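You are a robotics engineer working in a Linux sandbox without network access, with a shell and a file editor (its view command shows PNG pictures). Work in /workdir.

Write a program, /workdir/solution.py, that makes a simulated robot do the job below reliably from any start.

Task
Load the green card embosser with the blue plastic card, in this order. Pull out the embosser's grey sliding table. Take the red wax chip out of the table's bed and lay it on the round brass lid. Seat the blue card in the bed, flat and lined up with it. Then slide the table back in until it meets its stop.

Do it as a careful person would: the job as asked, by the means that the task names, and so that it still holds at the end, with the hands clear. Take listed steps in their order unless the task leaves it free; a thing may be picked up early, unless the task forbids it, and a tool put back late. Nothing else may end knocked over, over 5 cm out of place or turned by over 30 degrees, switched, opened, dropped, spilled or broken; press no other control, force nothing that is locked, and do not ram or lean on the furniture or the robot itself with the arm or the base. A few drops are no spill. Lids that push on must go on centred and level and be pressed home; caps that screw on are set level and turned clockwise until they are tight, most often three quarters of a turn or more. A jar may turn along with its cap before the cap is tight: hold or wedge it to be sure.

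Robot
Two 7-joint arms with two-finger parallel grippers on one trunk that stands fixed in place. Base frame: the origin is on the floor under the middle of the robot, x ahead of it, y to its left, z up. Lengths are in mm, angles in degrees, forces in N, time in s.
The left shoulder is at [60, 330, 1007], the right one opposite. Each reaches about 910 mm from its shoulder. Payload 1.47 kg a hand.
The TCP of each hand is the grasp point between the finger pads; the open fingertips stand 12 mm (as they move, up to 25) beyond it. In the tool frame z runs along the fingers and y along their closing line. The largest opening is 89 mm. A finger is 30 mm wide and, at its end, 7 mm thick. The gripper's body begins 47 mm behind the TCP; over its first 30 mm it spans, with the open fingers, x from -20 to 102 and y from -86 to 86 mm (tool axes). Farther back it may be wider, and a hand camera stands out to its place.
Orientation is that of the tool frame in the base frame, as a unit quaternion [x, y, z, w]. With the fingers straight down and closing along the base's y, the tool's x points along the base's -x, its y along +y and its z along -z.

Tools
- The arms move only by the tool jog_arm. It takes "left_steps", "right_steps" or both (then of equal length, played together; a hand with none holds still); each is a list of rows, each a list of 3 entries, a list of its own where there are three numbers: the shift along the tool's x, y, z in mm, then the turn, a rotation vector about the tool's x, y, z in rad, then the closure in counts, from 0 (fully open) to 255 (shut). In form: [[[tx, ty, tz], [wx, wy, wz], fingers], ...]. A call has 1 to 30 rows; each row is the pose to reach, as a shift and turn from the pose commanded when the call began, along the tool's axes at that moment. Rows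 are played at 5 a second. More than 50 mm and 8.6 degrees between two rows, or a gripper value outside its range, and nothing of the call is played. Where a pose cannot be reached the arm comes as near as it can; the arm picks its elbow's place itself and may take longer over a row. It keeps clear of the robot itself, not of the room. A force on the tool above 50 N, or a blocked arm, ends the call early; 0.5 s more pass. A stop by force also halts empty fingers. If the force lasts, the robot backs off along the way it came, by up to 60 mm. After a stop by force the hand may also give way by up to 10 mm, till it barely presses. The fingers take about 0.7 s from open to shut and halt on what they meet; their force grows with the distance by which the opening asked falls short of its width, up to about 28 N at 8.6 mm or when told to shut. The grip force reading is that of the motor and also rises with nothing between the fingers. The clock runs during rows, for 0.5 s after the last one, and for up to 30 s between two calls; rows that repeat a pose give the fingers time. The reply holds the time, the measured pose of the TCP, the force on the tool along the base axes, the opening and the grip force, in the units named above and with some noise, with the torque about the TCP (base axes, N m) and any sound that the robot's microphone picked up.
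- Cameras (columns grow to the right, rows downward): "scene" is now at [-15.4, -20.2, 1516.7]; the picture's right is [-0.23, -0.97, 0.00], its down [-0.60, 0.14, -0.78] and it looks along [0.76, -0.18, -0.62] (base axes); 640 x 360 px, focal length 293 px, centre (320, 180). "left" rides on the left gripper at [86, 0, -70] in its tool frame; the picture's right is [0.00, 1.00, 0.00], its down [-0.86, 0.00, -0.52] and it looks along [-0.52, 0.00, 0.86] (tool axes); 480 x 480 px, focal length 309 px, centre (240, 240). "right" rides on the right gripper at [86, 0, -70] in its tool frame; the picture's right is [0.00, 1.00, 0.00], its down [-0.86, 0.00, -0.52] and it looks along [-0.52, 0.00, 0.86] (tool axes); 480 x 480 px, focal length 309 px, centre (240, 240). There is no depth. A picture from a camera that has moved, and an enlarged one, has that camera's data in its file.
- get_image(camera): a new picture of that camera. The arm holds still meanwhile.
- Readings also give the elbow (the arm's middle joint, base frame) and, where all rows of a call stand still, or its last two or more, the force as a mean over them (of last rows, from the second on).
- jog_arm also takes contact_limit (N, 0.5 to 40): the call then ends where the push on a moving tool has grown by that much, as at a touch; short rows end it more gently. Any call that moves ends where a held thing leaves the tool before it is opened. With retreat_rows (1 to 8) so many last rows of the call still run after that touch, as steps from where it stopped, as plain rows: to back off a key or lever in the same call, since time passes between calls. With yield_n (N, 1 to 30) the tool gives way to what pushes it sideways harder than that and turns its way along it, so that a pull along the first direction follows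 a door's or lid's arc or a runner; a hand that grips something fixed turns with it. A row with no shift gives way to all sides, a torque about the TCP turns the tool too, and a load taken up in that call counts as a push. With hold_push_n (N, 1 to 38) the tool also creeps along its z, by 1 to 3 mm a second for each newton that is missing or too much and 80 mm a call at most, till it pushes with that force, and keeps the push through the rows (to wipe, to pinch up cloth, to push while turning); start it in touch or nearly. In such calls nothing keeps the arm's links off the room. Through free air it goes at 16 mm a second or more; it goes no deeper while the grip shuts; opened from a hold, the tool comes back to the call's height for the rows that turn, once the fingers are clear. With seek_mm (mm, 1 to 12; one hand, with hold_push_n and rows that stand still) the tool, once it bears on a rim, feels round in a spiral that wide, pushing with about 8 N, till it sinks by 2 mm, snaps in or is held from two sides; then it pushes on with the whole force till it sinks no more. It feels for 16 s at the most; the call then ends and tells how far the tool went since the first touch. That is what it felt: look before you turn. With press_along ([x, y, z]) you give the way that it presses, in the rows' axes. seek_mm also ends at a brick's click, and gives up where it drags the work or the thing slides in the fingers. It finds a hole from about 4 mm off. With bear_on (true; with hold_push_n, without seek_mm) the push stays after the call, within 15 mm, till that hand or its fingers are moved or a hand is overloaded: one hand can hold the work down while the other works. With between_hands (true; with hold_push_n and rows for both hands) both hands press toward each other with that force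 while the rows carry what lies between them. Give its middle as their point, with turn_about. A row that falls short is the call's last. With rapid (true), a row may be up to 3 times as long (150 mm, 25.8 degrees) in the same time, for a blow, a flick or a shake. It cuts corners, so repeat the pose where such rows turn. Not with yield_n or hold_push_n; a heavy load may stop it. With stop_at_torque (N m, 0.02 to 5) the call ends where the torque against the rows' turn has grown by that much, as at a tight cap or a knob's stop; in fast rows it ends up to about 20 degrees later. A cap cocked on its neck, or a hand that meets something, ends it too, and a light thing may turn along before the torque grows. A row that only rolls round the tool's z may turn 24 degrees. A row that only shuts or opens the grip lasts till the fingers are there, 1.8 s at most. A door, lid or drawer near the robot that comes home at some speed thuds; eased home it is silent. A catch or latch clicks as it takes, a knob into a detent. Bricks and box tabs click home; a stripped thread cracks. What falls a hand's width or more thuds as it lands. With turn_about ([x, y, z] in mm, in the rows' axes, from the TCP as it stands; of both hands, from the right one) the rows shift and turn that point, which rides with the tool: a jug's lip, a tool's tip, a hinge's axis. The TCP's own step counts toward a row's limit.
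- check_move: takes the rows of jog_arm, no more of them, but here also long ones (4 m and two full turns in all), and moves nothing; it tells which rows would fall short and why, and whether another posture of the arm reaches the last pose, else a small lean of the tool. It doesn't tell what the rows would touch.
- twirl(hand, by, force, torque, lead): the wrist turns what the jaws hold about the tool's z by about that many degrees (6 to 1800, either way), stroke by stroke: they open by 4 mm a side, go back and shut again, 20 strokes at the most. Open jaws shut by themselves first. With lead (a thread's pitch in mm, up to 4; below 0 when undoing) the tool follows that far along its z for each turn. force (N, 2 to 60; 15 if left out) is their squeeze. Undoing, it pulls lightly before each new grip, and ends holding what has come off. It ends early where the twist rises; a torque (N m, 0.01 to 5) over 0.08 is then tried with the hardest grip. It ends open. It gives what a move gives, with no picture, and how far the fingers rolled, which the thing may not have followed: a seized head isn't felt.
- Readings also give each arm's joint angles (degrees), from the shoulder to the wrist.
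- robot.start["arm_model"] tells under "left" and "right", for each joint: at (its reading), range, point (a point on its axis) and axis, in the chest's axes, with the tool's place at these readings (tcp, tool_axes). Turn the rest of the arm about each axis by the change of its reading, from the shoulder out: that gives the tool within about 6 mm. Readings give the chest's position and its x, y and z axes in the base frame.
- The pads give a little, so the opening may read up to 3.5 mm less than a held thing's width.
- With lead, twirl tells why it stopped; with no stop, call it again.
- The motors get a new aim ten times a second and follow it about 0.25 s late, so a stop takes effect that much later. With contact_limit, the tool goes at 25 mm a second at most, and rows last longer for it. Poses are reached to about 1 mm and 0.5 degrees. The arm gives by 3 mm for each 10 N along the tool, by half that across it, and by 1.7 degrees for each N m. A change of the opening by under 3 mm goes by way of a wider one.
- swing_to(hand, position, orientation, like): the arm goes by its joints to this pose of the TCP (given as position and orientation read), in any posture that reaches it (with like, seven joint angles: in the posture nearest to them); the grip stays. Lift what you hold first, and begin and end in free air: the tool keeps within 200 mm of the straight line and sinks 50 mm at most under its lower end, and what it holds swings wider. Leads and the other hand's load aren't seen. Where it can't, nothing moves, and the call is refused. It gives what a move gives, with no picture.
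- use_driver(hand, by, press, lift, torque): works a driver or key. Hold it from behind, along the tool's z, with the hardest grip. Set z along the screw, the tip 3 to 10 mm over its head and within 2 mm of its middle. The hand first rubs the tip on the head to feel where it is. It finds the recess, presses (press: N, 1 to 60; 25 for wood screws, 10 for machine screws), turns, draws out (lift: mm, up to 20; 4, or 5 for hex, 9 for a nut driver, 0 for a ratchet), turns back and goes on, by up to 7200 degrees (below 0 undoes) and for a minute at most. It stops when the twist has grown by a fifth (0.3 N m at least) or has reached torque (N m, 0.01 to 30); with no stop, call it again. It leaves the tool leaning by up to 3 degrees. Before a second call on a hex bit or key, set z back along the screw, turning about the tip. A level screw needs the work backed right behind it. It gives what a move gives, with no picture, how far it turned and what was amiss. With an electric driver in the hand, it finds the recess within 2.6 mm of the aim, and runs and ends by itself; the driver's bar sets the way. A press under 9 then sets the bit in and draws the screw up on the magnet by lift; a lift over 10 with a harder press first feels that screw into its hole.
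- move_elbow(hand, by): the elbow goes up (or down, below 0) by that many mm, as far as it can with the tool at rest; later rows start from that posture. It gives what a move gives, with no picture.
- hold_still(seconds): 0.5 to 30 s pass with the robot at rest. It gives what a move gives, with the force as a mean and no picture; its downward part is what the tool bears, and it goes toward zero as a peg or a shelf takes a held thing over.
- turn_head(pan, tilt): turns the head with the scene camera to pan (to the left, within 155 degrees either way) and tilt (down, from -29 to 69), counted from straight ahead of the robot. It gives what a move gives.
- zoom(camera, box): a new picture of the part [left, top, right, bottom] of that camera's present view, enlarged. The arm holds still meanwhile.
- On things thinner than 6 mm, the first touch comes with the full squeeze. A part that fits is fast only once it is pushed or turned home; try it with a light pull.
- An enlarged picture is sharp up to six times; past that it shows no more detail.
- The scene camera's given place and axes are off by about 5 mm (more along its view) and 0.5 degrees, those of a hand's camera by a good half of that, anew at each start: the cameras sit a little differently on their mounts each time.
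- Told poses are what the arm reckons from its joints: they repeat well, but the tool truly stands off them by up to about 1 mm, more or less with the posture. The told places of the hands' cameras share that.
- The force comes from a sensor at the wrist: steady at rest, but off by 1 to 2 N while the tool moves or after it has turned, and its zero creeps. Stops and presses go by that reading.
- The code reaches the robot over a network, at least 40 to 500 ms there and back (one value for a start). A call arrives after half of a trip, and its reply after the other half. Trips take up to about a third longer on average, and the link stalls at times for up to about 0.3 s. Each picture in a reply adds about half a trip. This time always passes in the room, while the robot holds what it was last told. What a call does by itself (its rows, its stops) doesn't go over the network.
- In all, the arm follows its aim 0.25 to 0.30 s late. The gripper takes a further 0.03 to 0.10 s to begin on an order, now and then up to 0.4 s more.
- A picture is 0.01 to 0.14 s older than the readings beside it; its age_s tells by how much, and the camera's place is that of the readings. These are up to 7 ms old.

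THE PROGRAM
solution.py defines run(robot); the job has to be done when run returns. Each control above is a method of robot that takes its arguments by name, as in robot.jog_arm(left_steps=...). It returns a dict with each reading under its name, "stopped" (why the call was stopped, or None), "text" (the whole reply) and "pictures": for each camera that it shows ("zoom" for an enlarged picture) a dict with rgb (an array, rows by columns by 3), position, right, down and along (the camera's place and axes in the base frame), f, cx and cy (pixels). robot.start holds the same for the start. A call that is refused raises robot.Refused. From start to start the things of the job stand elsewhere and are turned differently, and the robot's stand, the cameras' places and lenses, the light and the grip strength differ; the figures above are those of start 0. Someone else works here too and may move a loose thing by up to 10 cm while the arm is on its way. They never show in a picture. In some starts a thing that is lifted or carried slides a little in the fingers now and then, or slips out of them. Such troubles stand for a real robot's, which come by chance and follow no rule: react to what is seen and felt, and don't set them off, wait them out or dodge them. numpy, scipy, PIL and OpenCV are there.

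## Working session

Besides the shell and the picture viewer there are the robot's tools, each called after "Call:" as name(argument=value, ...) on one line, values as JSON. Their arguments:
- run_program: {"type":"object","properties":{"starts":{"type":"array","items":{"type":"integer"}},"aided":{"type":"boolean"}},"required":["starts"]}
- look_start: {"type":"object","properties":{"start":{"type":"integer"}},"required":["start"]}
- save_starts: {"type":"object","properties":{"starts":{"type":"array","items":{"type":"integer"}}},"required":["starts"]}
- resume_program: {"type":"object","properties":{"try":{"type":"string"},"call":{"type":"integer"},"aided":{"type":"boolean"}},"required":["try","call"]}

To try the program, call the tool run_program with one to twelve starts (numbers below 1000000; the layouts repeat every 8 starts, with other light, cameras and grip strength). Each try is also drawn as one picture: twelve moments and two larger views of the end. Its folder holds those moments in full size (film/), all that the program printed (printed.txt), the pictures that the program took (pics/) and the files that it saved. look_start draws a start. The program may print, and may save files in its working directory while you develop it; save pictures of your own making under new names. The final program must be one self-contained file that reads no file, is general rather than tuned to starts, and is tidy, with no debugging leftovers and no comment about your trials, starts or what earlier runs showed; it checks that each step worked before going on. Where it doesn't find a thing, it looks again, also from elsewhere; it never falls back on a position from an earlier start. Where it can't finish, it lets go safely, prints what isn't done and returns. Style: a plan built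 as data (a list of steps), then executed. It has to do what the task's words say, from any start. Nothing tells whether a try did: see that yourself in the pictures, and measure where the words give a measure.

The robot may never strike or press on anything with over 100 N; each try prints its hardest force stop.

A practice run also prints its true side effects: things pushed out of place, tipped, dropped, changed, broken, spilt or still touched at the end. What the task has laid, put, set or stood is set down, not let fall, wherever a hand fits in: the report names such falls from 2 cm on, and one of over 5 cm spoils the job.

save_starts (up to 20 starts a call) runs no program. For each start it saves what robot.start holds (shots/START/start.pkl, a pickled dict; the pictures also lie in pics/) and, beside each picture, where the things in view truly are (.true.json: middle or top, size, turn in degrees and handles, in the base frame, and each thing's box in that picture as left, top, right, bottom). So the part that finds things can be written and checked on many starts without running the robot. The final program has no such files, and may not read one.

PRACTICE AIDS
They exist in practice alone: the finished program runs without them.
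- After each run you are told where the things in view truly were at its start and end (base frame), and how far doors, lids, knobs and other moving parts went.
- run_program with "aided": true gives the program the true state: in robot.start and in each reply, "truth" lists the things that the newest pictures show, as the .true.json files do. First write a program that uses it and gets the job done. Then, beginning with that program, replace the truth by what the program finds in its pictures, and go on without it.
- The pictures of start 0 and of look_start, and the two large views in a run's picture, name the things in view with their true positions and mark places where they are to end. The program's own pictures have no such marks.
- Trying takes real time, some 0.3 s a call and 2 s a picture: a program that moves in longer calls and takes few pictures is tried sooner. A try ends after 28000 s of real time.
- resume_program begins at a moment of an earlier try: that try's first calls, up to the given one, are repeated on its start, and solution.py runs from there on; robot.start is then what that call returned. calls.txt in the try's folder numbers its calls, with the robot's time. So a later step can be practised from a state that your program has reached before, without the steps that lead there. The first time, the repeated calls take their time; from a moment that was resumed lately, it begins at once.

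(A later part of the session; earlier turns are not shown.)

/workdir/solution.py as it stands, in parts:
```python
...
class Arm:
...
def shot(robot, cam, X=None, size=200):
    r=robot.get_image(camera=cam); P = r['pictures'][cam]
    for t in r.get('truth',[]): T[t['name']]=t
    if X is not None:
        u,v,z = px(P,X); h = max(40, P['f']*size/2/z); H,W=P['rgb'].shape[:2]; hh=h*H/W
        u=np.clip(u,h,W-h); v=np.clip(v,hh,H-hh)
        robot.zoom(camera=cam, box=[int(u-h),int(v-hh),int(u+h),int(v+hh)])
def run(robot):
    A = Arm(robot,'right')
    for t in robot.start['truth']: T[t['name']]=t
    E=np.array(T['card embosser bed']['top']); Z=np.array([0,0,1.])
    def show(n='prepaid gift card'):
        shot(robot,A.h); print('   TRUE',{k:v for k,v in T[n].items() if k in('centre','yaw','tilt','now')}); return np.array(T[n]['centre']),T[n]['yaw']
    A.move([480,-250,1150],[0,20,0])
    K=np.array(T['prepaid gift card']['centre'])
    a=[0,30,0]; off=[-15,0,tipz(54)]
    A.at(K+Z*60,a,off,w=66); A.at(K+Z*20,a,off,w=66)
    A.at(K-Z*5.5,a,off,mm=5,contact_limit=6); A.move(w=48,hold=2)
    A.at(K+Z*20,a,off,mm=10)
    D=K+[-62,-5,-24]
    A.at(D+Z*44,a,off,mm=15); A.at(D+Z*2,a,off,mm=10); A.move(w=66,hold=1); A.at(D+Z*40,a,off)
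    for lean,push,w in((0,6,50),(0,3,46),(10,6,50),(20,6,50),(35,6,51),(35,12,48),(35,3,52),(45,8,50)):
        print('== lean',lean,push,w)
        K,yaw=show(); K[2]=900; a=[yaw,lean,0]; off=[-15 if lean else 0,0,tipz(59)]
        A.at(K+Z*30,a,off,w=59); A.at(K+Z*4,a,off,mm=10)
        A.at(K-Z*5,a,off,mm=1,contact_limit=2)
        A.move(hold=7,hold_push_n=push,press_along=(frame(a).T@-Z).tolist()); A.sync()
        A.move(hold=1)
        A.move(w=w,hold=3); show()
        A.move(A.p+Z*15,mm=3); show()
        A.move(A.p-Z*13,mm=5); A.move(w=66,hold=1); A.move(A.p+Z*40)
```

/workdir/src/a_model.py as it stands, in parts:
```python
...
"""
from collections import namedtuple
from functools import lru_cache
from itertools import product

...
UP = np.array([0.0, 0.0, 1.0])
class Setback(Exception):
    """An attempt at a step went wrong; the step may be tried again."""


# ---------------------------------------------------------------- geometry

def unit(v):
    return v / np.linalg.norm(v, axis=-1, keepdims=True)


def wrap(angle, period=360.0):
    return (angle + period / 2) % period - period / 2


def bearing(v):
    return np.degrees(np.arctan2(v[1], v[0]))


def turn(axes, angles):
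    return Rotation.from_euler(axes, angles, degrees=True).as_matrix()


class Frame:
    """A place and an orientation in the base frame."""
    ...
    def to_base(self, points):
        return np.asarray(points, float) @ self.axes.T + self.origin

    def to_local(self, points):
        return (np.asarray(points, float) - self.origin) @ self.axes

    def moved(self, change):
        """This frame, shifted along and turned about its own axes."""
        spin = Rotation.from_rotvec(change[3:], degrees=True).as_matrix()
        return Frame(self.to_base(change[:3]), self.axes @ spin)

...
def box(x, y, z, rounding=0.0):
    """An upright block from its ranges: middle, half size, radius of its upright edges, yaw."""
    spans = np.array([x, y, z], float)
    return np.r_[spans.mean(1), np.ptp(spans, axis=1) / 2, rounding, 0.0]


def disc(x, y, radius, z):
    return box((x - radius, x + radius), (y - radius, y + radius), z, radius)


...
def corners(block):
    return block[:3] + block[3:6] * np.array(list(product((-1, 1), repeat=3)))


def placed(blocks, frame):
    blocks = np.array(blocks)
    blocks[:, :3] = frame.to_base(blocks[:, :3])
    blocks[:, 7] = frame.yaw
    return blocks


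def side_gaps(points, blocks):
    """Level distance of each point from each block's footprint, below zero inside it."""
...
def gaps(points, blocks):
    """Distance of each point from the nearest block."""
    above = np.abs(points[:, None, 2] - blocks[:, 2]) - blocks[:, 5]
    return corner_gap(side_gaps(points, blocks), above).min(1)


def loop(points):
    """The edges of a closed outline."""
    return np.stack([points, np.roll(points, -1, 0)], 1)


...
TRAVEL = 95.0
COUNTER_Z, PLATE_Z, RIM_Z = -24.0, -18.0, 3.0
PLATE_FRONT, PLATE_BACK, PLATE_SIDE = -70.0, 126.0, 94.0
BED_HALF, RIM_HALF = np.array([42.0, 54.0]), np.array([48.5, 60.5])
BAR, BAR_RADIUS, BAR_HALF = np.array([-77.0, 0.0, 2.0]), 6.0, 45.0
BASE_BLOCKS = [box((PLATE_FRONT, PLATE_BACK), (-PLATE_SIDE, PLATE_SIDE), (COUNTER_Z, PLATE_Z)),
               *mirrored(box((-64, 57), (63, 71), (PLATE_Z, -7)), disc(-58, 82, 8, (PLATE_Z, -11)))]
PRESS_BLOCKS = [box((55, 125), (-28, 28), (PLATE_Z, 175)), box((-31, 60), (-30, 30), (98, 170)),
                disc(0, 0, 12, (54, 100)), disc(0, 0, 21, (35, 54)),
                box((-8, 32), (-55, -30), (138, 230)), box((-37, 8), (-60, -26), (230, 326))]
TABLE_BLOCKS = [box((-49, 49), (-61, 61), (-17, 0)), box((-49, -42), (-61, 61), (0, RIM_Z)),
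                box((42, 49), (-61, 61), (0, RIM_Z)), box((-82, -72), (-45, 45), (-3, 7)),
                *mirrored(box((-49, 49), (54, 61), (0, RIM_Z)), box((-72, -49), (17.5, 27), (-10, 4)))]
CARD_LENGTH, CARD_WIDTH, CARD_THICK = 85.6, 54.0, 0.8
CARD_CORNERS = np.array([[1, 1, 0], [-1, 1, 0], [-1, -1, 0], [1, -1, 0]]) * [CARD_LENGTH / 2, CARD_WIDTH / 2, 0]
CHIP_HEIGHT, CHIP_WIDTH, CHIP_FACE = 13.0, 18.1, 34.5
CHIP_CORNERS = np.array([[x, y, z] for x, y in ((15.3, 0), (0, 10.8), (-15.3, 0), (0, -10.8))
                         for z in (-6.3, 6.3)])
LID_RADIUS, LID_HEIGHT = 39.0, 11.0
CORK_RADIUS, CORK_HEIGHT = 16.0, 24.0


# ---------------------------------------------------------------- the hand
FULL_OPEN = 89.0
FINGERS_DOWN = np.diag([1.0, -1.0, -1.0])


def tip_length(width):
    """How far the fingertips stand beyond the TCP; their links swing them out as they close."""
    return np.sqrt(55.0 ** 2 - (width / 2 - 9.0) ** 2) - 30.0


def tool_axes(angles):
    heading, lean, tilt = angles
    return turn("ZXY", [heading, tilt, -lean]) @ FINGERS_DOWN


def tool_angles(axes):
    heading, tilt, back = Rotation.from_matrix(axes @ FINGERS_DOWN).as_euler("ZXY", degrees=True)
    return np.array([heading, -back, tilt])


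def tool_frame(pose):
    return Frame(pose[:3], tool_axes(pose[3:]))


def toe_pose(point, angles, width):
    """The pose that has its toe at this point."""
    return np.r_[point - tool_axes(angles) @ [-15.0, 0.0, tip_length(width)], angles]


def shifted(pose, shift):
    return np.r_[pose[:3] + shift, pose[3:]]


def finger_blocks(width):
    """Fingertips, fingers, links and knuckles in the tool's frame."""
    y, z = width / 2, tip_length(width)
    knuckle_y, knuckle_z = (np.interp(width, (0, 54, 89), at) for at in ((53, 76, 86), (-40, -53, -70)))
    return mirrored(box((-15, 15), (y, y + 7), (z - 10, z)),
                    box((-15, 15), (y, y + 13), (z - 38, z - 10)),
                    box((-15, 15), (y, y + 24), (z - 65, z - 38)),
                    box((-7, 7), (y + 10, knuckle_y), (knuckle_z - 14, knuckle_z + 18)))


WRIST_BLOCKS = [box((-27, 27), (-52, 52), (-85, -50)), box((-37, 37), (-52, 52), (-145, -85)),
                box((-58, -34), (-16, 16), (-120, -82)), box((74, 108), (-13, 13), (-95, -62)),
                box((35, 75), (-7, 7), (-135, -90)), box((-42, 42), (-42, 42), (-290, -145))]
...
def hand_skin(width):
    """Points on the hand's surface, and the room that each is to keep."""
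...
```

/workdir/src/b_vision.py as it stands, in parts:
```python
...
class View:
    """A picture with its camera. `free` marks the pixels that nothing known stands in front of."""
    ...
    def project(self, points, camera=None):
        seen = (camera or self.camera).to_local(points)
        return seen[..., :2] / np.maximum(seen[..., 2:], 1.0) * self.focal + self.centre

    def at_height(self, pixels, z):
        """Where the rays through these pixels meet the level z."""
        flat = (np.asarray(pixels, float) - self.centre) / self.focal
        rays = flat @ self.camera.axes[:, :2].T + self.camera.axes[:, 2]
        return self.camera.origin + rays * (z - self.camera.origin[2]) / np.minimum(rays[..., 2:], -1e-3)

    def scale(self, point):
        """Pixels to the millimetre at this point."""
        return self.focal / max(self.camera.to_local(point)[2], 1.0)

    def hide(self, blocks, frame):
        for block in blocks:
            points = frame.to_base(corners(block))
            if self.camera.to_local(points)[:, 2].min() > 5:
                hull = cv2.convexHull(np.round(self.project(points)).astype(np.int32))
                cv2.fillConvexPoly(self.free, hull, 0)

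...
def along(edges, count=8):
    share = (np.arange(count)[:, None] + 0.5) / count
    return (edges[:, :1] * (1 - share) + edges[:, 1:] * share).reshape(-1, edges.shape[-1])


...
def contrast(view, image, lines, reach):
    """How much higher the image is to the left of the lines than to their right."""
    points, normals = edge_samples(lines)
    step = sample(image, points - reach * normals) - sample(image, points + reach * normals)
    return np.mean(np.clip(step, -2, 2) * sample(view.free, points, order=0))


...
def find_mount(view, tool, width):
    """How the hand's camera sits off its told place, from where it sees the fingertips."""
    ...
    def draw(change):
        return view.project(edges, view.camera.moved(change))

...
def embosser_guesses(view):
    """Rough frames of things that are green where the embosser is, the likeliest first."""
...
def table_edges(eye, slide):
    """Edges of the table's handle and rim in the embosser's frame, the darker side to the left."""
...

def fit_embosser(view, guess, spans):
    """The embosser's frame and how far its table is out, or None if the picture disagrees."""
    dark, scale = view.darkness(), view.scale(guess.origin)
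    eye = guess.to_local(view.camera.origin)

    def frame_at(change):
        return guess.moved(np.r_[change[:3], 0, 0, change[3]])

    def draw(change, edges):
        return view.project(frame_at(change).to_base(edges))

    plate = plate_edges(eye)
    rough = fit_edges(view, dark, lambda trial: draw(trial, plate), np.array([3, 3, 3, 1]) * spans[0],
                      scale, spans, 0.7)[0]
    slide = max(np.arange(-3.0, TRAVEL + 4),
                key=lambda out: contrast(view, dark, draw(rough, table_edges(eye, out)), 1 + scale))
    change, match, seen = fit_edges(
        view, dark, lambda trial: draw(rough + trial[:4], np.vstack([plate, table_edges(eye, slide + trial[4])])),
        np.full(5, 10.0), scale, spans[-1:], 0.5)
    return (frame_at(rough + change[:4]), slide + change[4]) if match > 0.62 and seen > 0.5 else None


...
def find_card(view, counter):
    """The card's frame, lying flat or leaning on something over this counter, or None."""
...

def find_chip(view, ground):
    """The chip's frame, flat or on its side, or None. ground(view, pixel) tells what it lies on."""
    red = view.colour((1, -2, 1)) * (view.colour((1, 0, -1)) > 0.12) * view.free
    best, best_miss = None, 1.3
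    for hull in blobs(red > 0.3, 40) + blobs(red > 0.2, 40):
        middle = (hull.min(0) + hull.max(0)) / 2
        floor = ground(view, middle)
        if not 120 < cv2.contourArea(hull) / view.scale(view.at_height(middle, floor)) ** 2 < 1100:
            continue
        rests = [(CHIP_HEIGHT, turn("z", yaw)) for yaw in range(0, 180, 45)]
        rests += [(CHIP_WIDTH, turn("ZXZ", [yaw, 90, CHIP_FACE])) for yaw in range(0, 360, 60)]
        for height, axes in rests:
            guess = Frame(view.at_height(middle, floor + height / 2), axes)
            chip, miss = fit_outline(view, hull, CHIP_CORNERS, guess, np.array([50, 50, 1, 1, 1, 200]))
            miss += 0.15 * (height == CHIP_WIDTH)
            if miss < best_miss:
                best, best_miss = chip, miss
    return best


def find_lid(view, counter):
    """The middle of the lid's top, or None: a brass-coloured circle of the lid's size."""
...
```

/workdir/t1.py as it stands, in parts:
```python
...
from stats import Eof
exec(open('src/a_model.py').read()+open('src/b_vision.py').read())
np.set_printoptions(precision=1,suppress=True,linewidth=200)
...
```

```bash
cd /workdir && python - <<'EOF'
s=open('src/b_vision.py').read()
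s=s.replace('''def fit_embosser(view, guess, spans):
    """The embosser's frame and how far its table is out, or None if the picture disagrees."""''','''def fit_embosser(view, guess, spans, likely_slide=0.0):
    """The embosser's frame and how far its table is out, or None if the picture disagrees."""''')
s=s.replace('''    slide = max(np.arange(-3.0, TRAVEL + 4),
                key=lambda out: contrast(view, dark, draw(rough, table_edges(eye, out)), 1 + scale))
''','''    slide = max(np.arange(-3.0, TRAVEL + 4), key=lambda out: 0.3 * (abs(out - likely_slide) < 3)
                + contrast(view, dark, draw(rough, table_edges(eye, out)), 1 + scale))
''')
s=s.replace('''def find_chip(view, ground):
    """The chip's frame, flat or on its side, or None. ground(view, pixel) tells what it lies on."""''','''def find_chip(view, floors):
    """The chip's frame, lying flat or on its side on one of these blocks, or None."""''')
s=s.replace('''        floor = ground(view, middle)
''','''        floor = max(top for top in tops(floors)
                    if floor_under(view.at_height(middle, top + CHIP_HEIGHT / 2), floors) >= top)
''')
open('src/b_vision.py','w').write(s.rstrip('\n')+'\n\n\n')

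s=open('src/a_model.py').read()
s=s.replace("from collections import namedtuple","from collections import Counter, namedtuple")
s=s.replace("from itertools import product","from itertools import groupby, product")
s=s.replace('''def loop(points):''','''def tops(blocks):
    return blocks[:, 2] + blocks[:, 5]


def floor_under(point, blocks):
    """The height of the highest block whose footprint holds the point."""
    return tops(blocks)[side_gaps(point[None], blocks)[0] < 0].max(initial=tops(blocks).min())


def loop(points):''')
s=s.replace('''BASE_BLOCKS = [box((PLATE_FRONT''','''BASE_BLOCKS = [box((-400, 400), (-900, 900), (COUNTER_Z - 100, COUNTER_Z)),
               box((PLATE_FRONT''')
s=s.replace('''FINGERS_DOWN = np.diag([1.0, -1.0, -1.0])
''','''FINGERS_DOWN = np.diag([1.0, -1.0, -1.0])
CAMERA_PLACE, CAMERA_AXIS = np.array([86.0, 0.0, -70.0]), np.array([-0.52, 0.0, 0.86])
''')
s=s.replace('''def toe_pose(point, angles, width):
    """The pose that has its toe at this point."""
    return np.r_[point - tool_axes(angles) @ [-15.0, 0.0, tip_length(width)], angles]
''','''def toe(width):
    return np.array([-15.0, 0.0, tip_length(width)])


def pose_for(tool_point, point, angles):
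    """The pose that brings a point of the tool's frame to a point of the base frame."""
    return np.r_[point - tool_axes(angles) @ tool_point, angles]
''')
s=s.replace('''def finger_blocks(width):''','''def waypoints(start, goal, pace):
    """Evenly spaced poses after `start`, at most `pace` and 7.5 degrees apart."""
    change = goal - start
    count = int(max(np.linalg.norm(change[:3]) / pace, np.abs(change[3:]).sum() / 7.5)) + 1
    return np.linspace(start, goal, count + 1)[1:]


def finger_blocks(width):''')
s=s.rstrip('\n')+'''


def clearance(pose, skin, blocks):
    """How much more than its room the hand keeps from the blocks."""
    points, room = skin
    return (gaps(tool_frame(pose).to_base(points), blocks) - room).min()


'''
open('src/a_model.py','w').write(s)
EOF
cat > src/c_arm.py <<'EOF'
# ---------------------------------------------------------------- the arms

SHOULDER, REST_OFFSET = np.array([60.0, 330.0, 1007.0]), np.array([350.0, 40.0, 160.0])
REST_JOINTS = [0, -45, 0, 130, 0, 65, 0]
WRIST_LENGTH, WRIST_OFFSET, REACH = 247.0, 76.0, 638.0
BRISK, GUARD = 35.0, 12.0


class Arm:
    """One arm with its gripper. `opening` is what the fingers were told, `width` what they read."""

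    def __init__(self, robot, hand):
        self.robot, self.hand = robot, hand
        self.side = 1 if hand == "left" else -1
        self.shoulder = SHOULDER * [1, self.side, 1]
        self.rest = np.r_[self.shoulder + REST_OFFSET * [1, self.side, 1], 0, 25, 0]
        self.opening = FULL_OPEN
        self.mount = None
        self.note(robot.start)

    def note(self, reply):
        """Take over a reply's readings. The heading is counted the way that the wrist is wound."""
        heading, lean, tilt = tool_angles(Rotation.from_quat(reply[f"{self.hand}_orientation"]).as_matrix())
        wound = self.side * reply[f"{self.hand}_joint angles"][-1]
        self.pose = np.r_[reply[f"{self.hand}_position"], wound / 2 + wrap(heading - wound / 2), lean, tilt]
        self.width = reply[f"{self.hand}_gripper_width"]
        return reply

    @property
    def tool(self):
        return tool_frame(self.pose)

    def stretch(self, pose):
        """The least distance from the shoulder to the wrist's joint that this pose takes."""
        fingers = tool_axes(pose[3:])[:, 2]
        span = self.shoulder - pose[:3] + WRIST_LENGTH * fingers
        return np.hypot(span @ fingers, np.linalg.norm(np.cross(span, fingers)) - WRIST_OFFSET)

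    def strain(self, pose):
        """What a pose costs: nothing well within reach, infinitely much beyond it."""
        stretch, twist = self.stretch(pose), abs(pose[3])
        if stretch > REACH or twist > 130 or not -5 < pose[4] < 60:
            return np.inf
        return max(0.0, stretch - 610) / 10 + max(0.0, twist - 95) / 10

    def is_at(self, pose, within):
        return np.abs(self.pose - pose).max() < within

    def play(self, poses, **options):
        """Play these poses as the rows of one call; returns why it stopped early, or None."""
        tool, closure = self.tool, round(255 * (1 - self.opening / FULL_OPEN))
        rows = [[tool.to_local(pose[:3]).tolist(),
                 Rotation.from_matrix(tool.axes.T @ tool_axes(pose[3:])).as_rotvec().tolist(),
                 closure] for pose in poses]
        return self.note(self.robot.jog_arm(**{f"{self.hand}_steps": rows}, **options))["stopped"]

    def glide(self, goal, pace=BRISK, **options):
        """Go straight to a pose at `pace` a row; returns why the hand stopped early, or None."""
        for _ in range(5):
            poses = waypoints(self.pose, goal, pace)
            stopped = self.play(poses[:30], **options)
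            if stopped or len(poses) <= 30:
                return stopped
        return "the arm does not get there"

    def feel(self, way, near, far, pace, limit):
        """Creep along `way`, by `far` at most, and return how far it was to the touch, or None.

        A stop before `near` counts as a touch only if it comes again at the same place.
        """
        start, gone = self.pose, -np.inf
        for _ in range(6):
            if not self.glide(shifted(start, far * way), pace, contact_limit=limit):
                return None
            before, gone = gone, (self.pose - start)[:3] @ way
            if gone > near or gone - before < 0.7:
                break
        return gone

    def press(self, force, shift=None):
        """Bear down with this force, standing still or while moving by `shift`."""
        poses = [self.pose] * 8 if shift is None else waypoints(self.pose, shifted(self.pose, shift), 5)
        return self.play(poses[:30], hold_push_n=force, press_along=(-self.tool.axes[2]).tolist())

    def set_fingers(self, opening):
        self.opening = opening
        self.play([self.pose] * 3)

    def picture(self):
        return self.note(self.robot.get_image(camera=self.hand))["pictures"][self.hand]

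    def unwind(self):
        """Go to the rest pose by the joints, into a plain posture."""
        self.note(self.robot.swing_to(
            hand=self.hand, position=self.rest[:3].tolist(), like=REST_JOINTS,
            orientation=Rotation.from_matrix(tool_axes(self.rest[3:])).as_quat().tolist()))


EOF
cat > src/d_job.py <<'EOF'
# ---------------------------------------------------------------- what is known of the counter

class Scene:
    """Where the things were last seen or felt. `doubted` names those that have to be found again."""

    def __init__(self):
        self.embosser, self.slide, self.at_stop = None, 0.0, False
        self.things, self.doubted, self.held = {}, {"lid", "chip", "card"}, None

    @property
    def bed(self):
        return Frame(self.embosser.to_base((-self.slide, 0, 0)), self.embosser.axes)

    @property
    def counter(self):
        return self.embosser.origin[2] + COUNTER_Z

    def loose_blocks(self, names):
        for name in sorted(self.things.keys() & set(names) - {self.held}):
            thing = self.things[name]
            if name in ROUND_THINGS:
                radius, height = ROUND_THINGS[name]
                yield placed([disc(0, 0, radius, (-height, 0))], thing)
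            else:
                level = Frame(thing.origin, turn("z", thing.yaw))
                points = level.to_local(thing.to_base(CHIP_CORNERS if name == "chip" else CARD_CORNERS))
                yield placed([box(*zip(points.min(0), points.max(0)))], level)

    def obstacles(self, *without):
        table = [] if "table" in without else [placed(TABLE_BLOCKS, self.bed)]
        return np.vstack([placed(BASE_BLOCKS + PRESS_BLOCKS, self.embosser), *table,
                          *self.loose_blocks(self.things.keys() - set(without))])

    def floors(self):
        """The blocks that a small thing may lie on."""
        return np.vstack([placed(BASE_BLOCKS[:2], self.embosser), placed(TABLE_BLOCKS[:1], self.bed),
                          *self.loose_blocks(("lid", "cork"))])

    def sight(self, name, view):
        """Look for a loose thing in a view and note where it is; False if it doesn't show."""
        if name == "lid":
            thing = find_lid(view, self.counter)
        elif name == "chip":
            thing = find_chip(view, self.floors())
        else:
            thing = find_card(view, self.counter)
        if thing is not None:
            self.things[name] = self.settled(thing) if name == "card" else thing
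        return thing is not None

    def settled(self, card):
        """The card's frame, brought to rest on the floor that it nearly touches."""
        floors = self.floors()
        points = card.to_base(np.vstack([CARD_CORNERS, [0, 0, 0]]))
        gap = min(point[2] - floor_under(point, floors) for point in points) - CARD_THICK
        return Frame(card.origin - gap * UP, card.axes) if abs(gap) < 4 else card

    def note_cork(self):
        """A card that is found level and high above the counter lies on a cork."""
        card = self.things["card"]
        if card.slope < 5 and card.origin[2] - floor_under(card.origin, self.floors()) > CORK_HEIGHT - 6:
            self.things.setdefault("cork", Frame([*card.origin[:2], self.counter + CORK_HEIGHT]))

    def note_slide(self, slide):
        """The table has moved, and with it what lies on it."""
        bed, self.slide = self.bed, slide
        for name in self.things.keys() & {"chip", "card"}:
            place = bed.to_local(self.things[name].origin)
            if np.all(np.abs(place[:2]) < RIM_HALF):
                self.things[name] = Frame(self.bed.to_base(place), self.things[name].axes)

    def lies_known(self, name):
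        return name in self.things and name not in self.doubted and name != self.held

    def table_is_out(self):
        return self.slide > TRAVEL - 4

    def table_is_in(self):
        return self.at_stop and self.slide < 3

    def chip_is_laid(self):
        if not (self.lies_known("chip") and self.lies_known("lid")):
            return False
        return np.linalg.norm((self.things["chip"].origin - self.things["lid"].origin)[:2]) < 18

    def card_is_seated(self):
        if not self.lies_known("card"):
            return False
        card = self.things["card"]
        return (np.all(np.abs(self.bed.to_local(card.origin)) < 6) and card.slope < 4
                and abs(wrap(card.yaw - self.bed.yaw - 90, 180)) < 4)


# ---------------------------------------------------------------- ways to do a thing

# One way to use the hand: what it costs, the poses it passes through, and the fingers' opening.
Way = namedtuple("Way", "cost poses opening")

BAR_OPEN = 26
CHIP_OPEN, CHIP_NARROW, CHIP_SQUEEZE = 40, 26, 10
CARD_OPEN, CARD_NARROW, CARD_SQUEEZE, CARD_PINCH = 66, 59, 48, 50
HOVER = 10.0


def ways_to_look(scene, point, distance, opening):
    for heading, lean in product((0, -30, 30, -60, 60), (36, 46, 56)):
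        pose = pose_for(CAMERA_PLACE + distance * CAMERA_AXIS, point, [scene.embosser.yaw + heading, lean, 0])
        yield Way(abs(heading) / 10 + (lean - 36) / 5, [pose], opening)


def ways_to_slide(scene, goal):
    """Grips on the table's handle, with the hand tilted away from the press."""
    for side, tilt in product((1, -1), (32, 38, 26)):
        angles = [scene.embosser.yaw - 90 * side, 0, tilt * side]
        yield Way(abs(tilt - 32) / 2,
                  [pose_for([0, 0, tip_length(2 * BAR_RADIUS) - 6], scene.embosser.to_base(BAR - [out, 0, 0]), angles)
                   for out in (scene.slide, goal)], BAR_OPEN)


def ways_to_grip_chip(scene):
    """Grips on two opposite faces of the chip, with the toe just above what it lies on."""
    chip = scene.things["chip"]
    if chip.slope < 45:
        height, headings = CHIP_HEIGHT, [chip.yaw - CHIP_FACE, chip.yaw + CHIP_FACE]
    else:
        height, headings = CHIP_WIDTH, [bearing(chip.axes[:, 2]) + 90]
    for heading, flip, lean, above, opening in product(headings, (0, 180), (32, 42, 22), (2, 6),
                                                       (CHIP_OPEN, CHIP_NARROW)):
        angles = [wrap(heading + flip), lean, 0]
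        point = chip.origin + turn("z", angles[0]) @ [(lean - 45) / 5, 0, above - height / 2]
        poses = [pose_for(toe(CHIP_WIDTH), at, angles) for at in (point, scene.things["lid"].origin + 25 * UP)]
        yield Way(abs(angles[0]) / 30 + abs(lean - 32) / 5 + above - opening / 5, poses, opening)


def ways_to_lay_chip(scene, in_hand, angles):
    """Poses that hold the chip a little above the lid."""
    lid = scene.things["lid"].origin
    for spin, spot in product(range(-90, 91, 15), ((0, 0), (10, 0), (-10, 0), (0, 10), (0, -10))):
        turned = angles + [spin, 0, 0]
        below = (tool_axes(turned) @ (in_hand.origin - toe(CHIP_WIDTH)))[2]
        pose = pose_for(in_hand.origin, lid + [*spot, below + 2], turned)
        yield Way(abs(spin) / 15 + np.hypot(*spot), [pose], CHIP_NARROW)


def ways_to_seat_card(scene, in_hand, pitches=(0, -6, 6, -12, 12)):
    """Poses that hold the card in line with the bed and HOVER above touching it, the lower the better."""
    feet = np.vstack([in_hand.to_base(CARD_CORNERS), *map(corners, finger_blocks(CARD_WIDTH)[:2])]) - in_hand.origin
    for yaw, roll, pitch in product((-90, 90), range(-15, 16, 3), pitches):
        axes = scene.bed.axes @ turn("ZXY", [yaw, roll, pitch]) @ in_hand.axes.T
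        height = -(feet @ axes[2]).min()
        pose = pose_for(in_hand.origin, scene.bed.origin + (height + HOVER) * UP, tool_angles(axes))
        yield Way(height, [pose], CARD_NARROW)


def ways_to_grip_card(scene):
    """Grips on the card's long edges, each with a pose that seats it.

    Where the fingers have room under the card they open wide. Otherwise they open narrowly and
    stop just above what the card lies on, to be pressed onto that before they shut.
    """
    card, blocks = scene.things["card"], scene.obstacles("card")
    roll = abs(card.axes[2, 1])
    if roll > 0.2:
        return
    depths = [(7, CARD_OPEN, 0), (5, CARD_OPEN, 4), (3, CARD_OPEN, 10), (-0.7, CARD_NARROW, 16)]
    for flip, offset, lean in product((0, 180), (0, -12, 12, -24, 24), (38, 45, 52, 30, 20)):
        angles = [wrap(bearing(card.axes[:, 1]) + 90 + flip), lean, 0]
        edge = card.to_base((offset, 0, 0)) - roll * CARD_WIDTH / 2 * UP
        for depth, opening, cost in depths:
            grip = pose_for(toe(CARD_WIDTH), edge - depth * UP, angles)
            if min(clearance(grip, hand_skin(width), blocks) for width in (opening, CARD_WIDTH)) >= 0:
                cost += abs(offset) / 4 + abs(lean - 38) / 4
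                for seat in ways_to_seat_card(scene, card.seen_from(tool_frame(grip)), pitches=[0]):
                    yield Way(cost + seat.cost, [grip, *seat.poses], opening)
                break


def free_spot_for_card(scene):
    """The shortest drag that leaves the card flat, with room for the fingers on both sides."""
    card, bed = scene.things["card"], scene.bed
    outline = card.to_base(np.vstack([CARD_CORNERS, along(loop(CARD_CORNERS))]))
    if outline[:, 2].min() > bed.origin[2] - 4 and np.all(np.abs(bed.to_local(card.origin)[:2]) < RIM_HALF + 30):
        return (bed.origin - card.origin) * [1, 1, 0]
    blocks = scene.obstacles("card")[1:]
    known = [corners(block)[:, :2] for block in blocks]
    known = cv2.convexHull(np.vstack([*known, outline[:, :2]]).astype(np.float32))
    low = outline[outline[:, 2] < outline[:, 2].min() + 3]
    walls = blocks[tops(blocks) > low[:, 2].max()]
    needed = [(x, y, 0) for x in np.linspace(-46, 46, 7) for y in np.linspace(-42, 42, 7)]
    needed = Frame(card.origin, turn("z", card.yaw)).to_base(needed)
    downhill = card.axes[:, 2] * np.sign(card.axes[2, 2]) * [1, 1, 0]

    def cost(shift):
        crowding = max(0.0, -side_gaps(needed + shift, blocks).min())
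        jam = side_gaps(low, walls).min().clip(max=0) - min(side_gaps(low + share * shift, walls).min()
                                                            for share in np.linspace(0, 1, 12))
        outside = -cv2.pointPolygonTest(known, (card.origin + shift)[:2].tolist(), True)
        outward = -shift @ scene.embosser.axes[:, 0]
        return (np.linalg.norm(shift) - 100 * unit(shift) @ downhill + 10 * crowding + 30 * max(0.0, jam)
                + 10 * max(0.0, outside) + 4 * max(0.0, outward))

    return min((turn("z", heading) @ [length, 0, 0] for heading in range(0, 360, 15) for length in range(15, 130, 10)),
               key=cost)


def ways_to_drag_card(scene, shift):
    """Poses that have the shut fingertips HOVER above the card's lower part, before and after a drag."""
    card = scene.things["card"]
    lower = np.clip(-300 * card.axes[2, :2], [-28, -14], [28, 14])
    for share, heading, lean in product((1, 0.5), range(-90, 91, 30), (35, 45, 25)):
        point = card.to_base([*(share * lower), 0]) + HOVER * UP
        yield Way(abs(heading) / 30 + abs(lean - 35) / 5 - 10 * share,
                  [pose_for(toe(0), at, [heading, lean, 0]) for at in (point, point + shift)], 0)


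# ---------------------------------------------------------------- the work

NEAR, FAR = 240.0, 370.0
HEAD_POSES = ((0, 38), (-30, 38), (30, 38), (0, 52), (-60, 42), (60, 42), (0, 24))
SEARCH_SPOTS = ((-150, -140), (-150, 140), (-130, -300), (-130, 300))


class Worker:
    """Looks, moves and handles things with one arm at a time, while the other one rests."""

    def __init__(self, robot):
        self.robot, self.scene = robot, Scene()
        self.arms = [Arm(robot, "left"), Arm(robot, "right")]
        self.arm, self.in_hand = None, None
        self.embosser_candidates = self.scan_for_embosser()

    # moving

    def best_way(self, ways, blocks, arms):
        """The cheapest arm and way whose poses are all within reach and clear of the blocks."""
        rated = [(way.cost + sum(map(arm.strain, way.poses)) + 6 * (arm is not self.arm), arm, way)
                 for way in ways for arm in arms]
        for cost, arm, way in sorted(rated, key=lambda entry: entry[0]):
            if cost < np.inf and all(clearance(pose, hand_skin(way.opening), blocks) >= 0 for pose in way.poses):
                return arm, way
        raise NoRoom("no pose of the hand is both clear and within reach")

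    def choose(self, ways, *without):
        """The best of the ways that ways() gives; an empty hand makes way if the other one does better."""
        arm, way = self.best_way(ways(), self.scene.obstacles(*without), [self.arm] if self.scene.held else self.arms)
        if arm is self.arm:
            return way
        self.rest()
        self.arm = arm
        self.measure_embosser()
        return self.best_way(ways(), self.scene.obstacles(*without), [arm])[1]

    def route(self, goal, blocks):
        """The corners of a clear path to the goal: straight if it can be, else higher and farther back."""
        arm = self.arm
        skins = [hand_skin(width) for width in {round(arm.width), round(arm.width if self.scene.held else arm.opening)}]
        if self.scene.held == "card":
            edge = self.in_hand.to_base(along(loop(CARD_CORNERS)))
            skins.append((edge, np.ones(len(edge))))
        skin = tuple(np.concatenate(part) for part in zip(*skins))
        least = min(4.0, clearance(arm.pose, skin, blocks), clearance(goal, skin, blocks)) - 0.5
        detours = [up * UP - back * self.scene.embosser.axes[:, 0]
                   for up, back in ((0, 0), (12, 0), (0, 30), (12, 40), (50, 0), (50, 50), (110, 120))]
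        routes = [np.array([arm.pose, shifted(arm.pose, first), shifted(goal, last), goal])
                  for first, last in product(detours, repeat=2)]
        for route in sorted(routes, key=lambda legs: np.linalg.norm(np.diff(legs[:, :3], axis=0), axis=1).sum()):
            poses = np.vstack([waypoints(start, end, 10) for start, end in zip(route, route[1:])])
            if all(arm.stretch(pose) < REACH + 6 and clearance(pose, skin, blocks) > least for pose in poses):
                return route
        raise NoRoom("there is no clear path for the hand")

    def travel(self, goal, *without):
        """Go to a pose: briskly high above the counter, and feeling for contact near it."""
        arm, route = self.arm, self.route(goal, self.scene.obstacles(*without))
        legs = [(start, end) for start, end in zip(route, route[1:]) if np.any(start != end)]
        for start, end in legs:
            poses = np.vstack([start, waypoints(start, end, 10)])
            low = poses[:, 2] < self.scene.counter + 125
            for guarded, steps in groupby(range(1, len(poses)), key=lambda k: low[k - 1] or low[k]):
                stopped = arm.glide(poses[max(steps)], **({"contact_limit": GUARD} if guarded else {}))
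                self.check_hold()
                if stopped:
                    raise Setback(stopped)
        if not arm.is_at(goal, 1.0):
            arm.glide(goal, contact_limit=GUARD)
        if not arm.is_at(goal, 3.0):
            raise ShortReach("the arm falls short of its pose")

    def rise(self, height):
        self.arm.glide(shifted(self.arm.pose, height * UP), 4, contact_limit=GUARD)

    def rest(self):
        if self.arm is not None:
            self.travel(self.arm.rest)
            self.arm = None

    def check_hold(self):
        name = self.scene.held
        if name and self.arm.width < self.arm.opening + 1.2:
            self.scene.held = None
            self.scene.doubted |= {name, "chip", "lid"}
            self.scene.things[name] = Frame([*self.tool_point(self.in_hand.origin)[:2], self.scene.counter + 10])
            raise Setback(f"the {name} is no longer between the fingers")

    def tool_point(self, point):
        return self.arm.tool.to_base(point)

    # looking

    def head_view(self, point, span):
        """An enlarged picture from the head, `span` wide around a point."""
        whole = View(self.robot.get_image(camera="scene")["pictures"]["scene"])
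        size = np.array(whole.free.shape[::-1])
        half = size / 2 * np.clip(span * whole.scale(point) / size[0], 1 / 6, 0.9)
        middle = np.clip(whole.project(point), half, size - half)
        frame = [int(value) for value in np.r_[middle - half, middle + half]]
        return View(self.robot.zoom(camera="scene", box=frame)["pictures"]["zoom"])

    def hand_view(self):
        """A picture from the working hand, whose camera is calibrated once its fingers show clearly."""
        arm = self.arm
        picture = arm.picture()
        if arm.mount is None and arm.width > FULL_OPEN - 2:
            arm.mount = find_mount(View(picture), arm.tool, arm.width)
        view = View(picture) if arm.mount is None else View(picture, arm.mount)
        view.hide(finger_blocks(arm.width) + WRIST_BLOCKS[:1], arm.tool)
        view.hide(PRESS_BLOCKS, self.scene.embosser)
        return view

    def look_at(self, point, distance=NEAR):
        arm, scene = self.arm, self.scene
        ways = ways_to_look(scene, point, distance, FULL_OPEN)
        self.travel(self.best_way(ways, scene.obstacles(), [arm])[1].poses[0])
        if not scene.held and arm.opening < FULL_OPEN:
            arm.set_fingers(FULL_OPEN)
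        return self.hand_view()

    def scan_for_embosser(self):
        """Frames of things that the head takes for the embosser: sure ones first, then mere guesses."""
        unsure = []
        for pan, tilt in HEAD_POSES:
            self.robot.turn_head(pan=pan, tilt=tilt)
            guesses = embosser_guesses(View(self.robot.get_image(camera="scene")["pictures"]["scene"]))
            unsure += [(pan, tilt, guess) for guess in guesses[:1]]
            for guess in guesses[:2]:
                view = self.head_view(guess.origin, 500)
                view.hide(PRESS_BLOCKS, guess)
                fit = fit_embosser(view, guess, (20, 12, 8, 4, 2))
                if fit:
                    yield fit[0]
        for pan, tilt, guess in unsure[:2]:
            self.robot.turn_head(pan=pan, tilt=tilt)
            yield guess

    def measure_embosser(self):
        """Measure the embosser and its table with the working hand's camera; returns the view."""
        scene = self.scene
        for back, side, distance in ((5, 0, NEAR), (0, 35, NEAR + 20), (25, -35, NEAR + 40), (50, 0, FAR)):
            view = self.look_at(scene.embosser.to_base((-TRAVEL - back, side, 0)), distance)
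            for spans in ((4, 2.5, 1.5), (20, 12, 6, 3, 1.5)):
                fit = fit_embosser(view, scene.embosser, spans, scene.slide)
                fit = fit and fit_embosser(view, fit[0], (5, 3, 1.5), scene.slide)
                if fit and self.arm.mount is not None:
                    scene.embosser, scene.slide = fit
                    return view
        raise Unseen("the hand's camera does not make out the embosser")

    def places_to_look(self, name):
        """Points and distances to look from: where a thing was, where the head sees it, all round."""
        scene = self.scene
        if name in scene.things:
            yield scene.things[name].origin, NEAR
            yield scene.things[name].origin - 50 * scene.embosser.axes[:, 0], NEAR + 60
        if not scene.held:
            self.travel(self.arm.rest)
            if scene.sight(name, self.head_view(scene.bed.origin, 900)):
                yield scene.things[name].origin, NEAR + 60
        for spot in SEARCH_SPOTS:
            yield scene.embosser.to_base([*spot, COUNTER_Z]), FAR

    def locate(self, name):
        for point, distance in self.places_to_look(name):
            try:
                self.review(self.look_at(point, distance), self.scene.doubted | {name})
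            except NoRoom:
                continue
            if name not in self.scene.doubted:
                return
        raise Setback(f"the {name} is nowhere to be seen")

    def review(self, view, names):
        """Note where these things are, as far as the view shows them."""
        for name in ("lid", "chip", "card"):
            if name in names and self.scene.sight(name, view):
                self.scene.doubted.discard(name)

    # handling

    def slide_table(self, goal):
        """Take the table by its handle, ease it to its stop at `goal`, let go and look."""
        scene = self.scene
        self.choose(lambda: ways_to_slide(scene, goal), "table", "chip", "card")
        arm, scene.at_stop = self.arm, False
        blocks = scene.obstacles("table", "chip", "card")
        grip, end = self.best_way(ways_to_slide(scene, goal), blocks, [arm])[1].poses
        across, _, fingers = tool_axes(grip[3:]).T
        self.travel(shifted(grip, -60 * fingers))
        arm.set_fingers(BAR_OPEN)
        for aside in (0, 2.5, -2.5):
            arm.glide(shifted(grip, aside * across - 20 * fingers), contact_limit=GUARD)
            if (arm.feel(fingers, 18, 20, 3, 6) or 20) > 17:
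                break
        else:
            raise Setback("the fingers do not get down round the handle")
        arm.set_fingers(0)
        way = scene.embosser.axes[:, 0] * (-1 if goal else 1)
        taken_at, touch = arm.pose, None
        if abs(arm.width - 2 * BAR_RADIUS) < 4:
            arm.glide(shifted(taken_at, max(0.0, abs(goal - scene.slide) - 7) * way), 5, contact_limit=20)
            left = abs(goal - scene.slide) - (arm.pose - taken_at)[:3] @ way
            touch = arm.feel(way, left - 2, left + 7, 0.7, 8)
        gripped = abs(arm.width - 2 * BAR_RADIUS) < 4
        if gripped:
            scene.note_slide(np.clip(scene.slide - (arm.pose - taken_at)[:3] @ scene.embosser.axes[:, 0], 0, TRAVEL))
        arm.set_fingers(BAR_OPEN)
        arm.glide(shifted(arm.pose, -40 * fingers), contact_limit=GUARD)
        view = self.measure_embosser()
        if not gripped or touch is None or abs(scene.slide - goal) > 4:
            raise Setback("the table has not met its stop")
        scene.at_stop = True
        return view

    def hover_over(self, name, ways):
        """Bring the open hand right above a thing that still lies as planned; returns the grip."""
        scene = self.scene
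        for _ in range(5):
            way = self.choose(lambda: ways(scene), name)
            planned = scene.things[name]
            self.arm.opening = way.opening
            top = planned.to_base(CHIP_CORNERS if name == "chip" else CARD_CORNERS)[:, 2].max()
            sunk = top - tool_frame(way.poses[0]).to_base(toe(way.opening))[2]
            self.travel(shifted(way.poses[0], (max(sunk, 0) + HOVER) * UP))
            if not scene.sight(name, self.hand_view()):
                scene.doubted.add(name)
                self.locate(name)
                if np.linalg.norm(scene.things[name].origin - planned.origin) > 4:
                    continue
                self.arm.opening = way.opening
                self.travel(shifted(way.poses[0], (max(sunk, 0) + HOVER) * UP))
            way = self.best_way(ways(scene), scene.obstacles(name), [self.arm])[1]
            above = np.r_[way.poses[0][:2], self.arm.pose[2], way.poses[0][3:]]
            if self.arm.is_at(above, 5) and way.opening == self.arm.opening:
                self.arm.glide(above, contact_limit=GUARD)
                return way
        raise Setback(f"the {name} does not stay where it was seen")

    def lift(self, name, squeeze, width):
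        """Shut the fingers on a thing that should be about `width` wide, and lift it clear."""
        arm, scene = self.arm, self.scene
        opening = arm.opening
        self.in_hand = scene.things[name].seen_from(arm.tool)
        arm.set_fingers(squeeze)
        if not squeeze + 1.2 < arm.width < width + 5:
            scene.doubted.add(name)
            arm.set_fingers(opening)
            raise Setback(f"the fingers did not shut on the {name}")
        scene.held = name
        self.rise(max(HOVER, scene.bed.origin[2] + HOVER + 2 - self.tool_point(toe(arm.width))[2]))
        self.check_hold()

    def sink_to(self, name, pose):
        depth = self.arm.pose[2] - pose[2]
        touch = self.arm.feel(-UP, depth - 3, depth, 3, 4)
        if touch is not None and touch < depth - 3:
            self.scene.doubted.add(name)
            raise Setback(f"the fingers meet something before they are round the {name}")
        if touch is not None:
            self.rise(1)

    def set_down(self, height, opening):
        """Lower what is held by about `height` till it or the fingers touch, and let go of it."""
        arm, scene, name = self.arm, self.scene, self.scene.held
        touch = arm.feel(-UP, height - 3, height + 5, 1.5, 3)
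        self.check_hold()
        if touch is None or touch < height - 7:
            raise Setback(f"the {name} does not touch down where it should")
        self.rise(0.6)
        self.let_go(opening)
        self.rise(height - 2)

    def let_go(self, opening):
        scene, tool = self.scene, self.arm.tool
        self.arm.set_fingers(opening)
        scene.things[scene.held] = Frame(tool.to_base(self.in_hand.origin), tool.axes @ self.in_hand.axes)
        scene.doubted.add(scene.held)
        scene.held = None

    def measure_held_card(self):
        """See how the card sits in the fingers; it may have slid or swung."""
        tool = self.arm.tool
        card = find_card(self.hand_view(), tool.to_base(self.in_hand.origin)[2] - 20)
        self.check_hold()
        if card is not None and np.linalg.norm(card.origin - tool.to_base(self.in_hand.origin)) < 35:
            self.in_hand = card.seen_from(self.arm.tool)

    def drag_card(self):
        """Wipe a card that the fingers can't get round to where they can."""
        scene = self.scene
        way = self.choose(lambda: ways_to_drag_card(scene, free_spot_for_card(scene)), "card")
        arm, (start, end) = self.arm, way.poses
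        top = scene.things["card"].to_base(CARD_CORNERS)[:, 2].max()
        extra = max(0.0, top + 5 - tool_frame(start).to_base(toe(0))[2])
        arm.opening = 0
        self.travel(shifted(start, extra * UP))
        scene.doubted |= {"card", "chip", "lid"}
        if arm.feel(-UP, extra + HOVER - 4, extra + HOVER + 15, 1.5, 2.5) is not None:
            arm.press(4)
            arm.press(4, (end - start)[:3])
        self.rise(HOVER)

    # the steps

    def find_embosser(self):
        for arm in self.arms:
            if not arm.is_at(arm.rest, 5):
                arm.glide(arm.rest)
            if not arm.is_at(arm.rest, 5):
                arm.unwind()
        scene = self.scene
        scene.embosser = next(self.embosser_candidates, None)
        if scene.embosser is None:
            raise Setback("the embosser is nowhere to be seen")
        view = self.head_view(scene.embosser.to_base((-TRAVEL, 0, 0)), 800)
        view.hide(BASE_BLOCKS[1:2] + PRESS_BLOCKS, scene.embosser)
        for name in ("lid", "card"):
            scene.sight(name, view)

    def pull_table(self):
        self.review(self.slide_table(TRAVEL), {"chip"})

    def find_things(self):
        for name in ("lid", "chip", "card"):
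            if name in self.scene.doubted:
                self.locate(name)

    def take_chip(self):
        way = self.hover_over("chip", ways_to_grip_chip)
        self.sink_to("chip", way.poses[0])
        self.lift("chip", CHIP_SQUEEZE, CHIP_WIDTH)

    def lay_chip(self):
        arm, scene = self.arm, self.scene
        height = scene.bed.origin[2] + HOVER - scene.things["lid"].origin[2]
        for _ in range(4):
            planned = scene.things["lid"]
            way = self.choose(lambda: ways_to_lay_chip(scene, self.in_hand, arm.pose[3:]))
            self.travel(shifted(way.poses[0], height * UP))
            if not scene.sight("lid", self.hand_view()):
                scene.doubted.add("lid")
                self.locate("lid")
            if np.linalg.norm(scene.things["lid"].origin - planned.origin) < 12:
                scene.things["lid"] = planned
                break
        else:
            raise Setback("the lid does not stay where it was seen")
        if not arm.is_at(shifted(way.poses[0], height * UP), 3):
            self.travel(shifted(way.poses[0], height * UP))
        self.set_down(height, CHIP_NARROW + 4)
        scene.doubted.add("lid")
        self.find_things()
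        if not scene.chip_is_laid():
            raise Setback("the chip does not lie on the middle of the lid")

    def take_card(self):
        self.scene.note_cork()
        try:
            way = self.hover_over("card", ways_to_grip_card)
        except NoRoom:
            self.drag_card()
            return
        if way.opening == CARD_OPEN:
            self.sink_to("card", way.poses[0])
        else:
            depth = self.arm.pose[2] - way.poses[0][2]
            self.arm.feel(-UP, depth - 2, depth + 8, 1.0, 2)
            self.arm.press(5)
        self.lift("card", CARD_SQUEEZE if way.opening == CARD_OPEN else CARD_PINCH, CARD_WIDTH)

    def seat_card(self):
        scene = self.scene
        for _ in range(4):
            self.measure_held_card()
            above = self.choose(lambda: ways_to_seat_card(scene, self.in_hand)).poses[0]
            there = self.arm.is_at(above, 3.5)
            self.travel(above)
            if there:
                break
        self.set_down(HOVER, CARD_NARROW + 1)
        scene.things["card"] = Frame(scene.bed.origin, scene.things["card"].axes)
        self.review(self.measure_embosser(), {"card", "chip"})
        self.find_things()
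        if not scene.card_is_seated():
            raise Setback("the card does not lie flat and in line with the bed")

    def push_table(self):
        self.review(self.slide_table(0.0), {"card", "chip"})

    def recover(self, trouble):
        """Get the hand out of touch, so that the next attempt starts in free air."""
        arm, scene = self.arm, self.scene
        if arm is None:
            return
        self.rise(np.clip(scene.bed.origin[2] + HOVER + 2 - self.tool_point(toe(arm.width))[2], 0, 40))
        if isinstance(trouble, (ShortReach, Unseen)) and not scene.held:
            self.rest()
            if isinstance(trouble, ShortReach):
                arm.unwind()
            elif scene.slide == 0 and not scene.card_is_seated():
                scene.embosser = None

    def finish(self):
        """Set down whatever is still held and take the hand away."""
        if self.scene.held:
            self.arm.feel(-UP, 0, self.tool_point(toe(self.arm.width))[2] - self.scene.counter + 4, 2, 3)
            self.let_go(self.arm.width + 8)
            self.rise(HOVER)
        self.rest()


# ---------------------------------------------------------------- the plan

# A step is worked on until `is_done` holds for what was seen and felt; it gets so many attempts.
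Step = namedtuple("Step", "name action is_done attempts")

PLAN = [
    Step("find the embosser", Worker.find_embosser,
         lambda scene: scene.embosser is not None, 4),
    Step("pull the table out", Worker.pull_table,
         lambda scene: scene.table_is_out() or scene.card_is_seated(), 6),
    Step("find the lid, the chip and the card", Worker.find_things,
         lambda scene: not scene.doubted, 14),
    Step("take the chip", Worker.take_chip,
         lambda scene: scene.held == "chip" or scene.chip_is_laid(), 8),
    Step("lay the chip on the lid", Worker.lay_chip,
         Scene.chip_is_laid, 8),
    Step("take the card", Worker.take_card,
         lambda scene: scene.held == "card" or scene.card_is_seated(), 12),
    Step("seat the card in the bed", Worker.seat_card,
         Scene.card_is_seated, 8),
    Step("slide the table in to its stop", Worker.push_table,
         Scene.table_is_in, 4),
]


def attempt(robot, name, action, *arguments):
    """Run an action; returns what went wrong, or None."""
    try:
        action(*arguments)
    except (Setback, robot.Refused) as trouble:
        print(f"{name}: {trouble}")
        return trouble
    return None


def run(robot):
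    worker, used = Worker(robot), Counter()
    while True:
        step = next((step for step in PLAN if not step.is_done(worker.scene)), None)
        if step is None or used[step.name] == step.attempts:
            break
        used[step.name] += 1
        trouble = attempt(robot, step.name, step.action, worker)
        if trouble:
            attempt(robot, "back off", worker.recover, trouble)
    for _ in range(2):
        if not attempt(robot, "clear the hands", worker.finish):
            break
    if step is None:
        print("Done: the chip lies on the lid, the card is seated and the table is at its stop.")
    else:
        print("Not done: " + "; ".join(left.name for left in PLAN[PLAN.index(step):]))
EOF
python - <<'EOF'
s=open('/workdir/src/a_model.py').read()
s=s.replace('''tried again."""

''','''tried again."""


class NoRoom(Setback):
    """No pose or path of the hand is clear and within reach."""


class ShortReach(Setback):
    """The arm's posture keeps it from a pose."""


class Unseen(Setback):
    """The embosser does not show where it was taken to be."""

''',1)
s=s.replace('''    def moved(self, change):''','''    def seen_from(self, other):
        return Frame(other.to_local(self.origin), other.axes.T @ self.axes)

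    def moved(self, change):''')
s=s.replace('''CORK_RADIUS, CORK_HEIGHT = 16.0, 24.0
''','''CORK_RADIUS, CORK_HEIGHT = 16.0, 24.0
ROUND_THINGS = {"lid": (LID_RADIUS, LID_HEIGHT), "cork": (CORK_RADIUS, CORK_HEIGHT)}
''')
open('/workdir/src/a_model.py','w').write(s)
EOF
cat > src/z_dev.py <<'EOF'


# ================= DEV TAIL
import builtins, time, traceback, pickle
np.set_printoptions(precision=1, suppress=True, linewidth=220)
LOG = open('log.txt', 'w')
def log(*a): builtins.print(*a, file=LOG, flush=True)
def print(*a): builtins.print(*a); log('!!', *a)
TRUTH = {}; DEV = {'n': 0}; REPLIES = []
class Spy:
    def __init__(s, r): s._r = r; s.start = r.start; s.Refused = r.Refused
    def __getattr__(s, name):
        def call(**kw):
            DEV['n'] += 1
            r = getattr(s._r, name)(**kw)
            for t in r.get('truth', []) or []: TRUTH[t['name']] = t
            REPLIES.append((DEV['n'], name, {k: v for k, v in r.items() if k not in ('pictures', 'text')}))
            if name == 'jog_arm':
                h = 'left' if 'left_steps' in kw else 'right'; rows = kw[h + '_steps']
                ang = tool_angles(Rotation.from_quat(r[h + '_orientation']).as_matrix())
                log(DEV['n'], h[0], len(rows), 'rows ->', np.r_[r[h + '_position'], ang], 'w', r[h + '_gripper_width'], 'F', r[h + '_wrist_force'], 'q', np.round(r[h + '_joint angles']).astype(int).tolist(), 't', r['clock'], {k: v for k, v in kw.items() if k[0] in 'ch'} or '', (r['stopped'] or '')[:62], r.get('heard') or '')
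            else: log(DEV['n'], name, kw)
            return r
        return call
NAMES = {'chip': 'dye chip', 'lid': 'brass lid', 'card': 'prepaid gift card'}
def tr(name):
    t = TRUTH.get(NAMES[name]); return t and (t['centre'], t['yaw'], t['tilt'])
_sight = Scene.sight
def sight(s, name, view):
    ok = _sight(s, name, view); t = s.things.get(name)
    log('   sight', name, ok and np.r_[t.origin, t.yaw, t.slope], 'TRUE', tr(name)); return ok
Scene.sight = sight
def traced(cls, name, after=None):
    f = getattr(cls, name) if cls else globals()[name]
    def g(*a, **k):
        t = time.process_time(); r = f(*a, **k)
        if after: log('   ' + name, after(r, *a), 'cpu', round(time.process_time() - t, 1))
        return r
    setattr(cls, name, g) if cls else globals().__setitem__(name, g)
traced(None, 'find_mount', lambda r, *a: r)
traced(None, 'fit_embosser', lambda r, *a: r and np.r_[r[0].origin, r[0].yaw, r[1]])
traced(None, 'free_spot_for_card', lambda r, *a: r)
traced(Worker, 'best_way', lambda r, *a: (r[0].hand, round(float(r[1].cost), 1), r[1].opening, [str(p) for p in r[1].poses]))
traced(Worker, 'route', lambda r, *a: (str((r[1] - r[0])[:3]), str((r[2] - r[3])[:3])))
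traced(Worker, 'measure_held_card', lambda r, w: (str(w.in_hand.origin), str(w.tool_point(w.in_hand.origin)), str(Rotation.from_matrix(w.arm.tool.axes @ w.in_hand.axes).as_euler('ZXY', degrees=True)), 'TRUE', tr('card')))
_attempt = attempt
def attempt(robot, name, *a):
    log('==', name); return _attempt(robot, name, *a)
_run = run
def run(robot):
    DEV['start'] = robot.start
    try: _run(Spy(robot))
    except Exception: print(traceback.format_exc())
    pickle.dump(REPLIES, open('replies.pkl', 'wb'))
EOF
cat > build.sh <<'EOF'
#!/bin/bash
# build.sh [extra files]: concatenates the sources (plus dev tails) into solution.py
cd /workdir && cat src/a_model.py src/b_vision.py src/c_arm.py src/d_job.py "$@" > solution.py && python -m py_compile solution.py && wc -l solution.py
EOF
chmod +x build.sh && ./build.sh src/z_dev.py
```

```text
1405 solution.py
```

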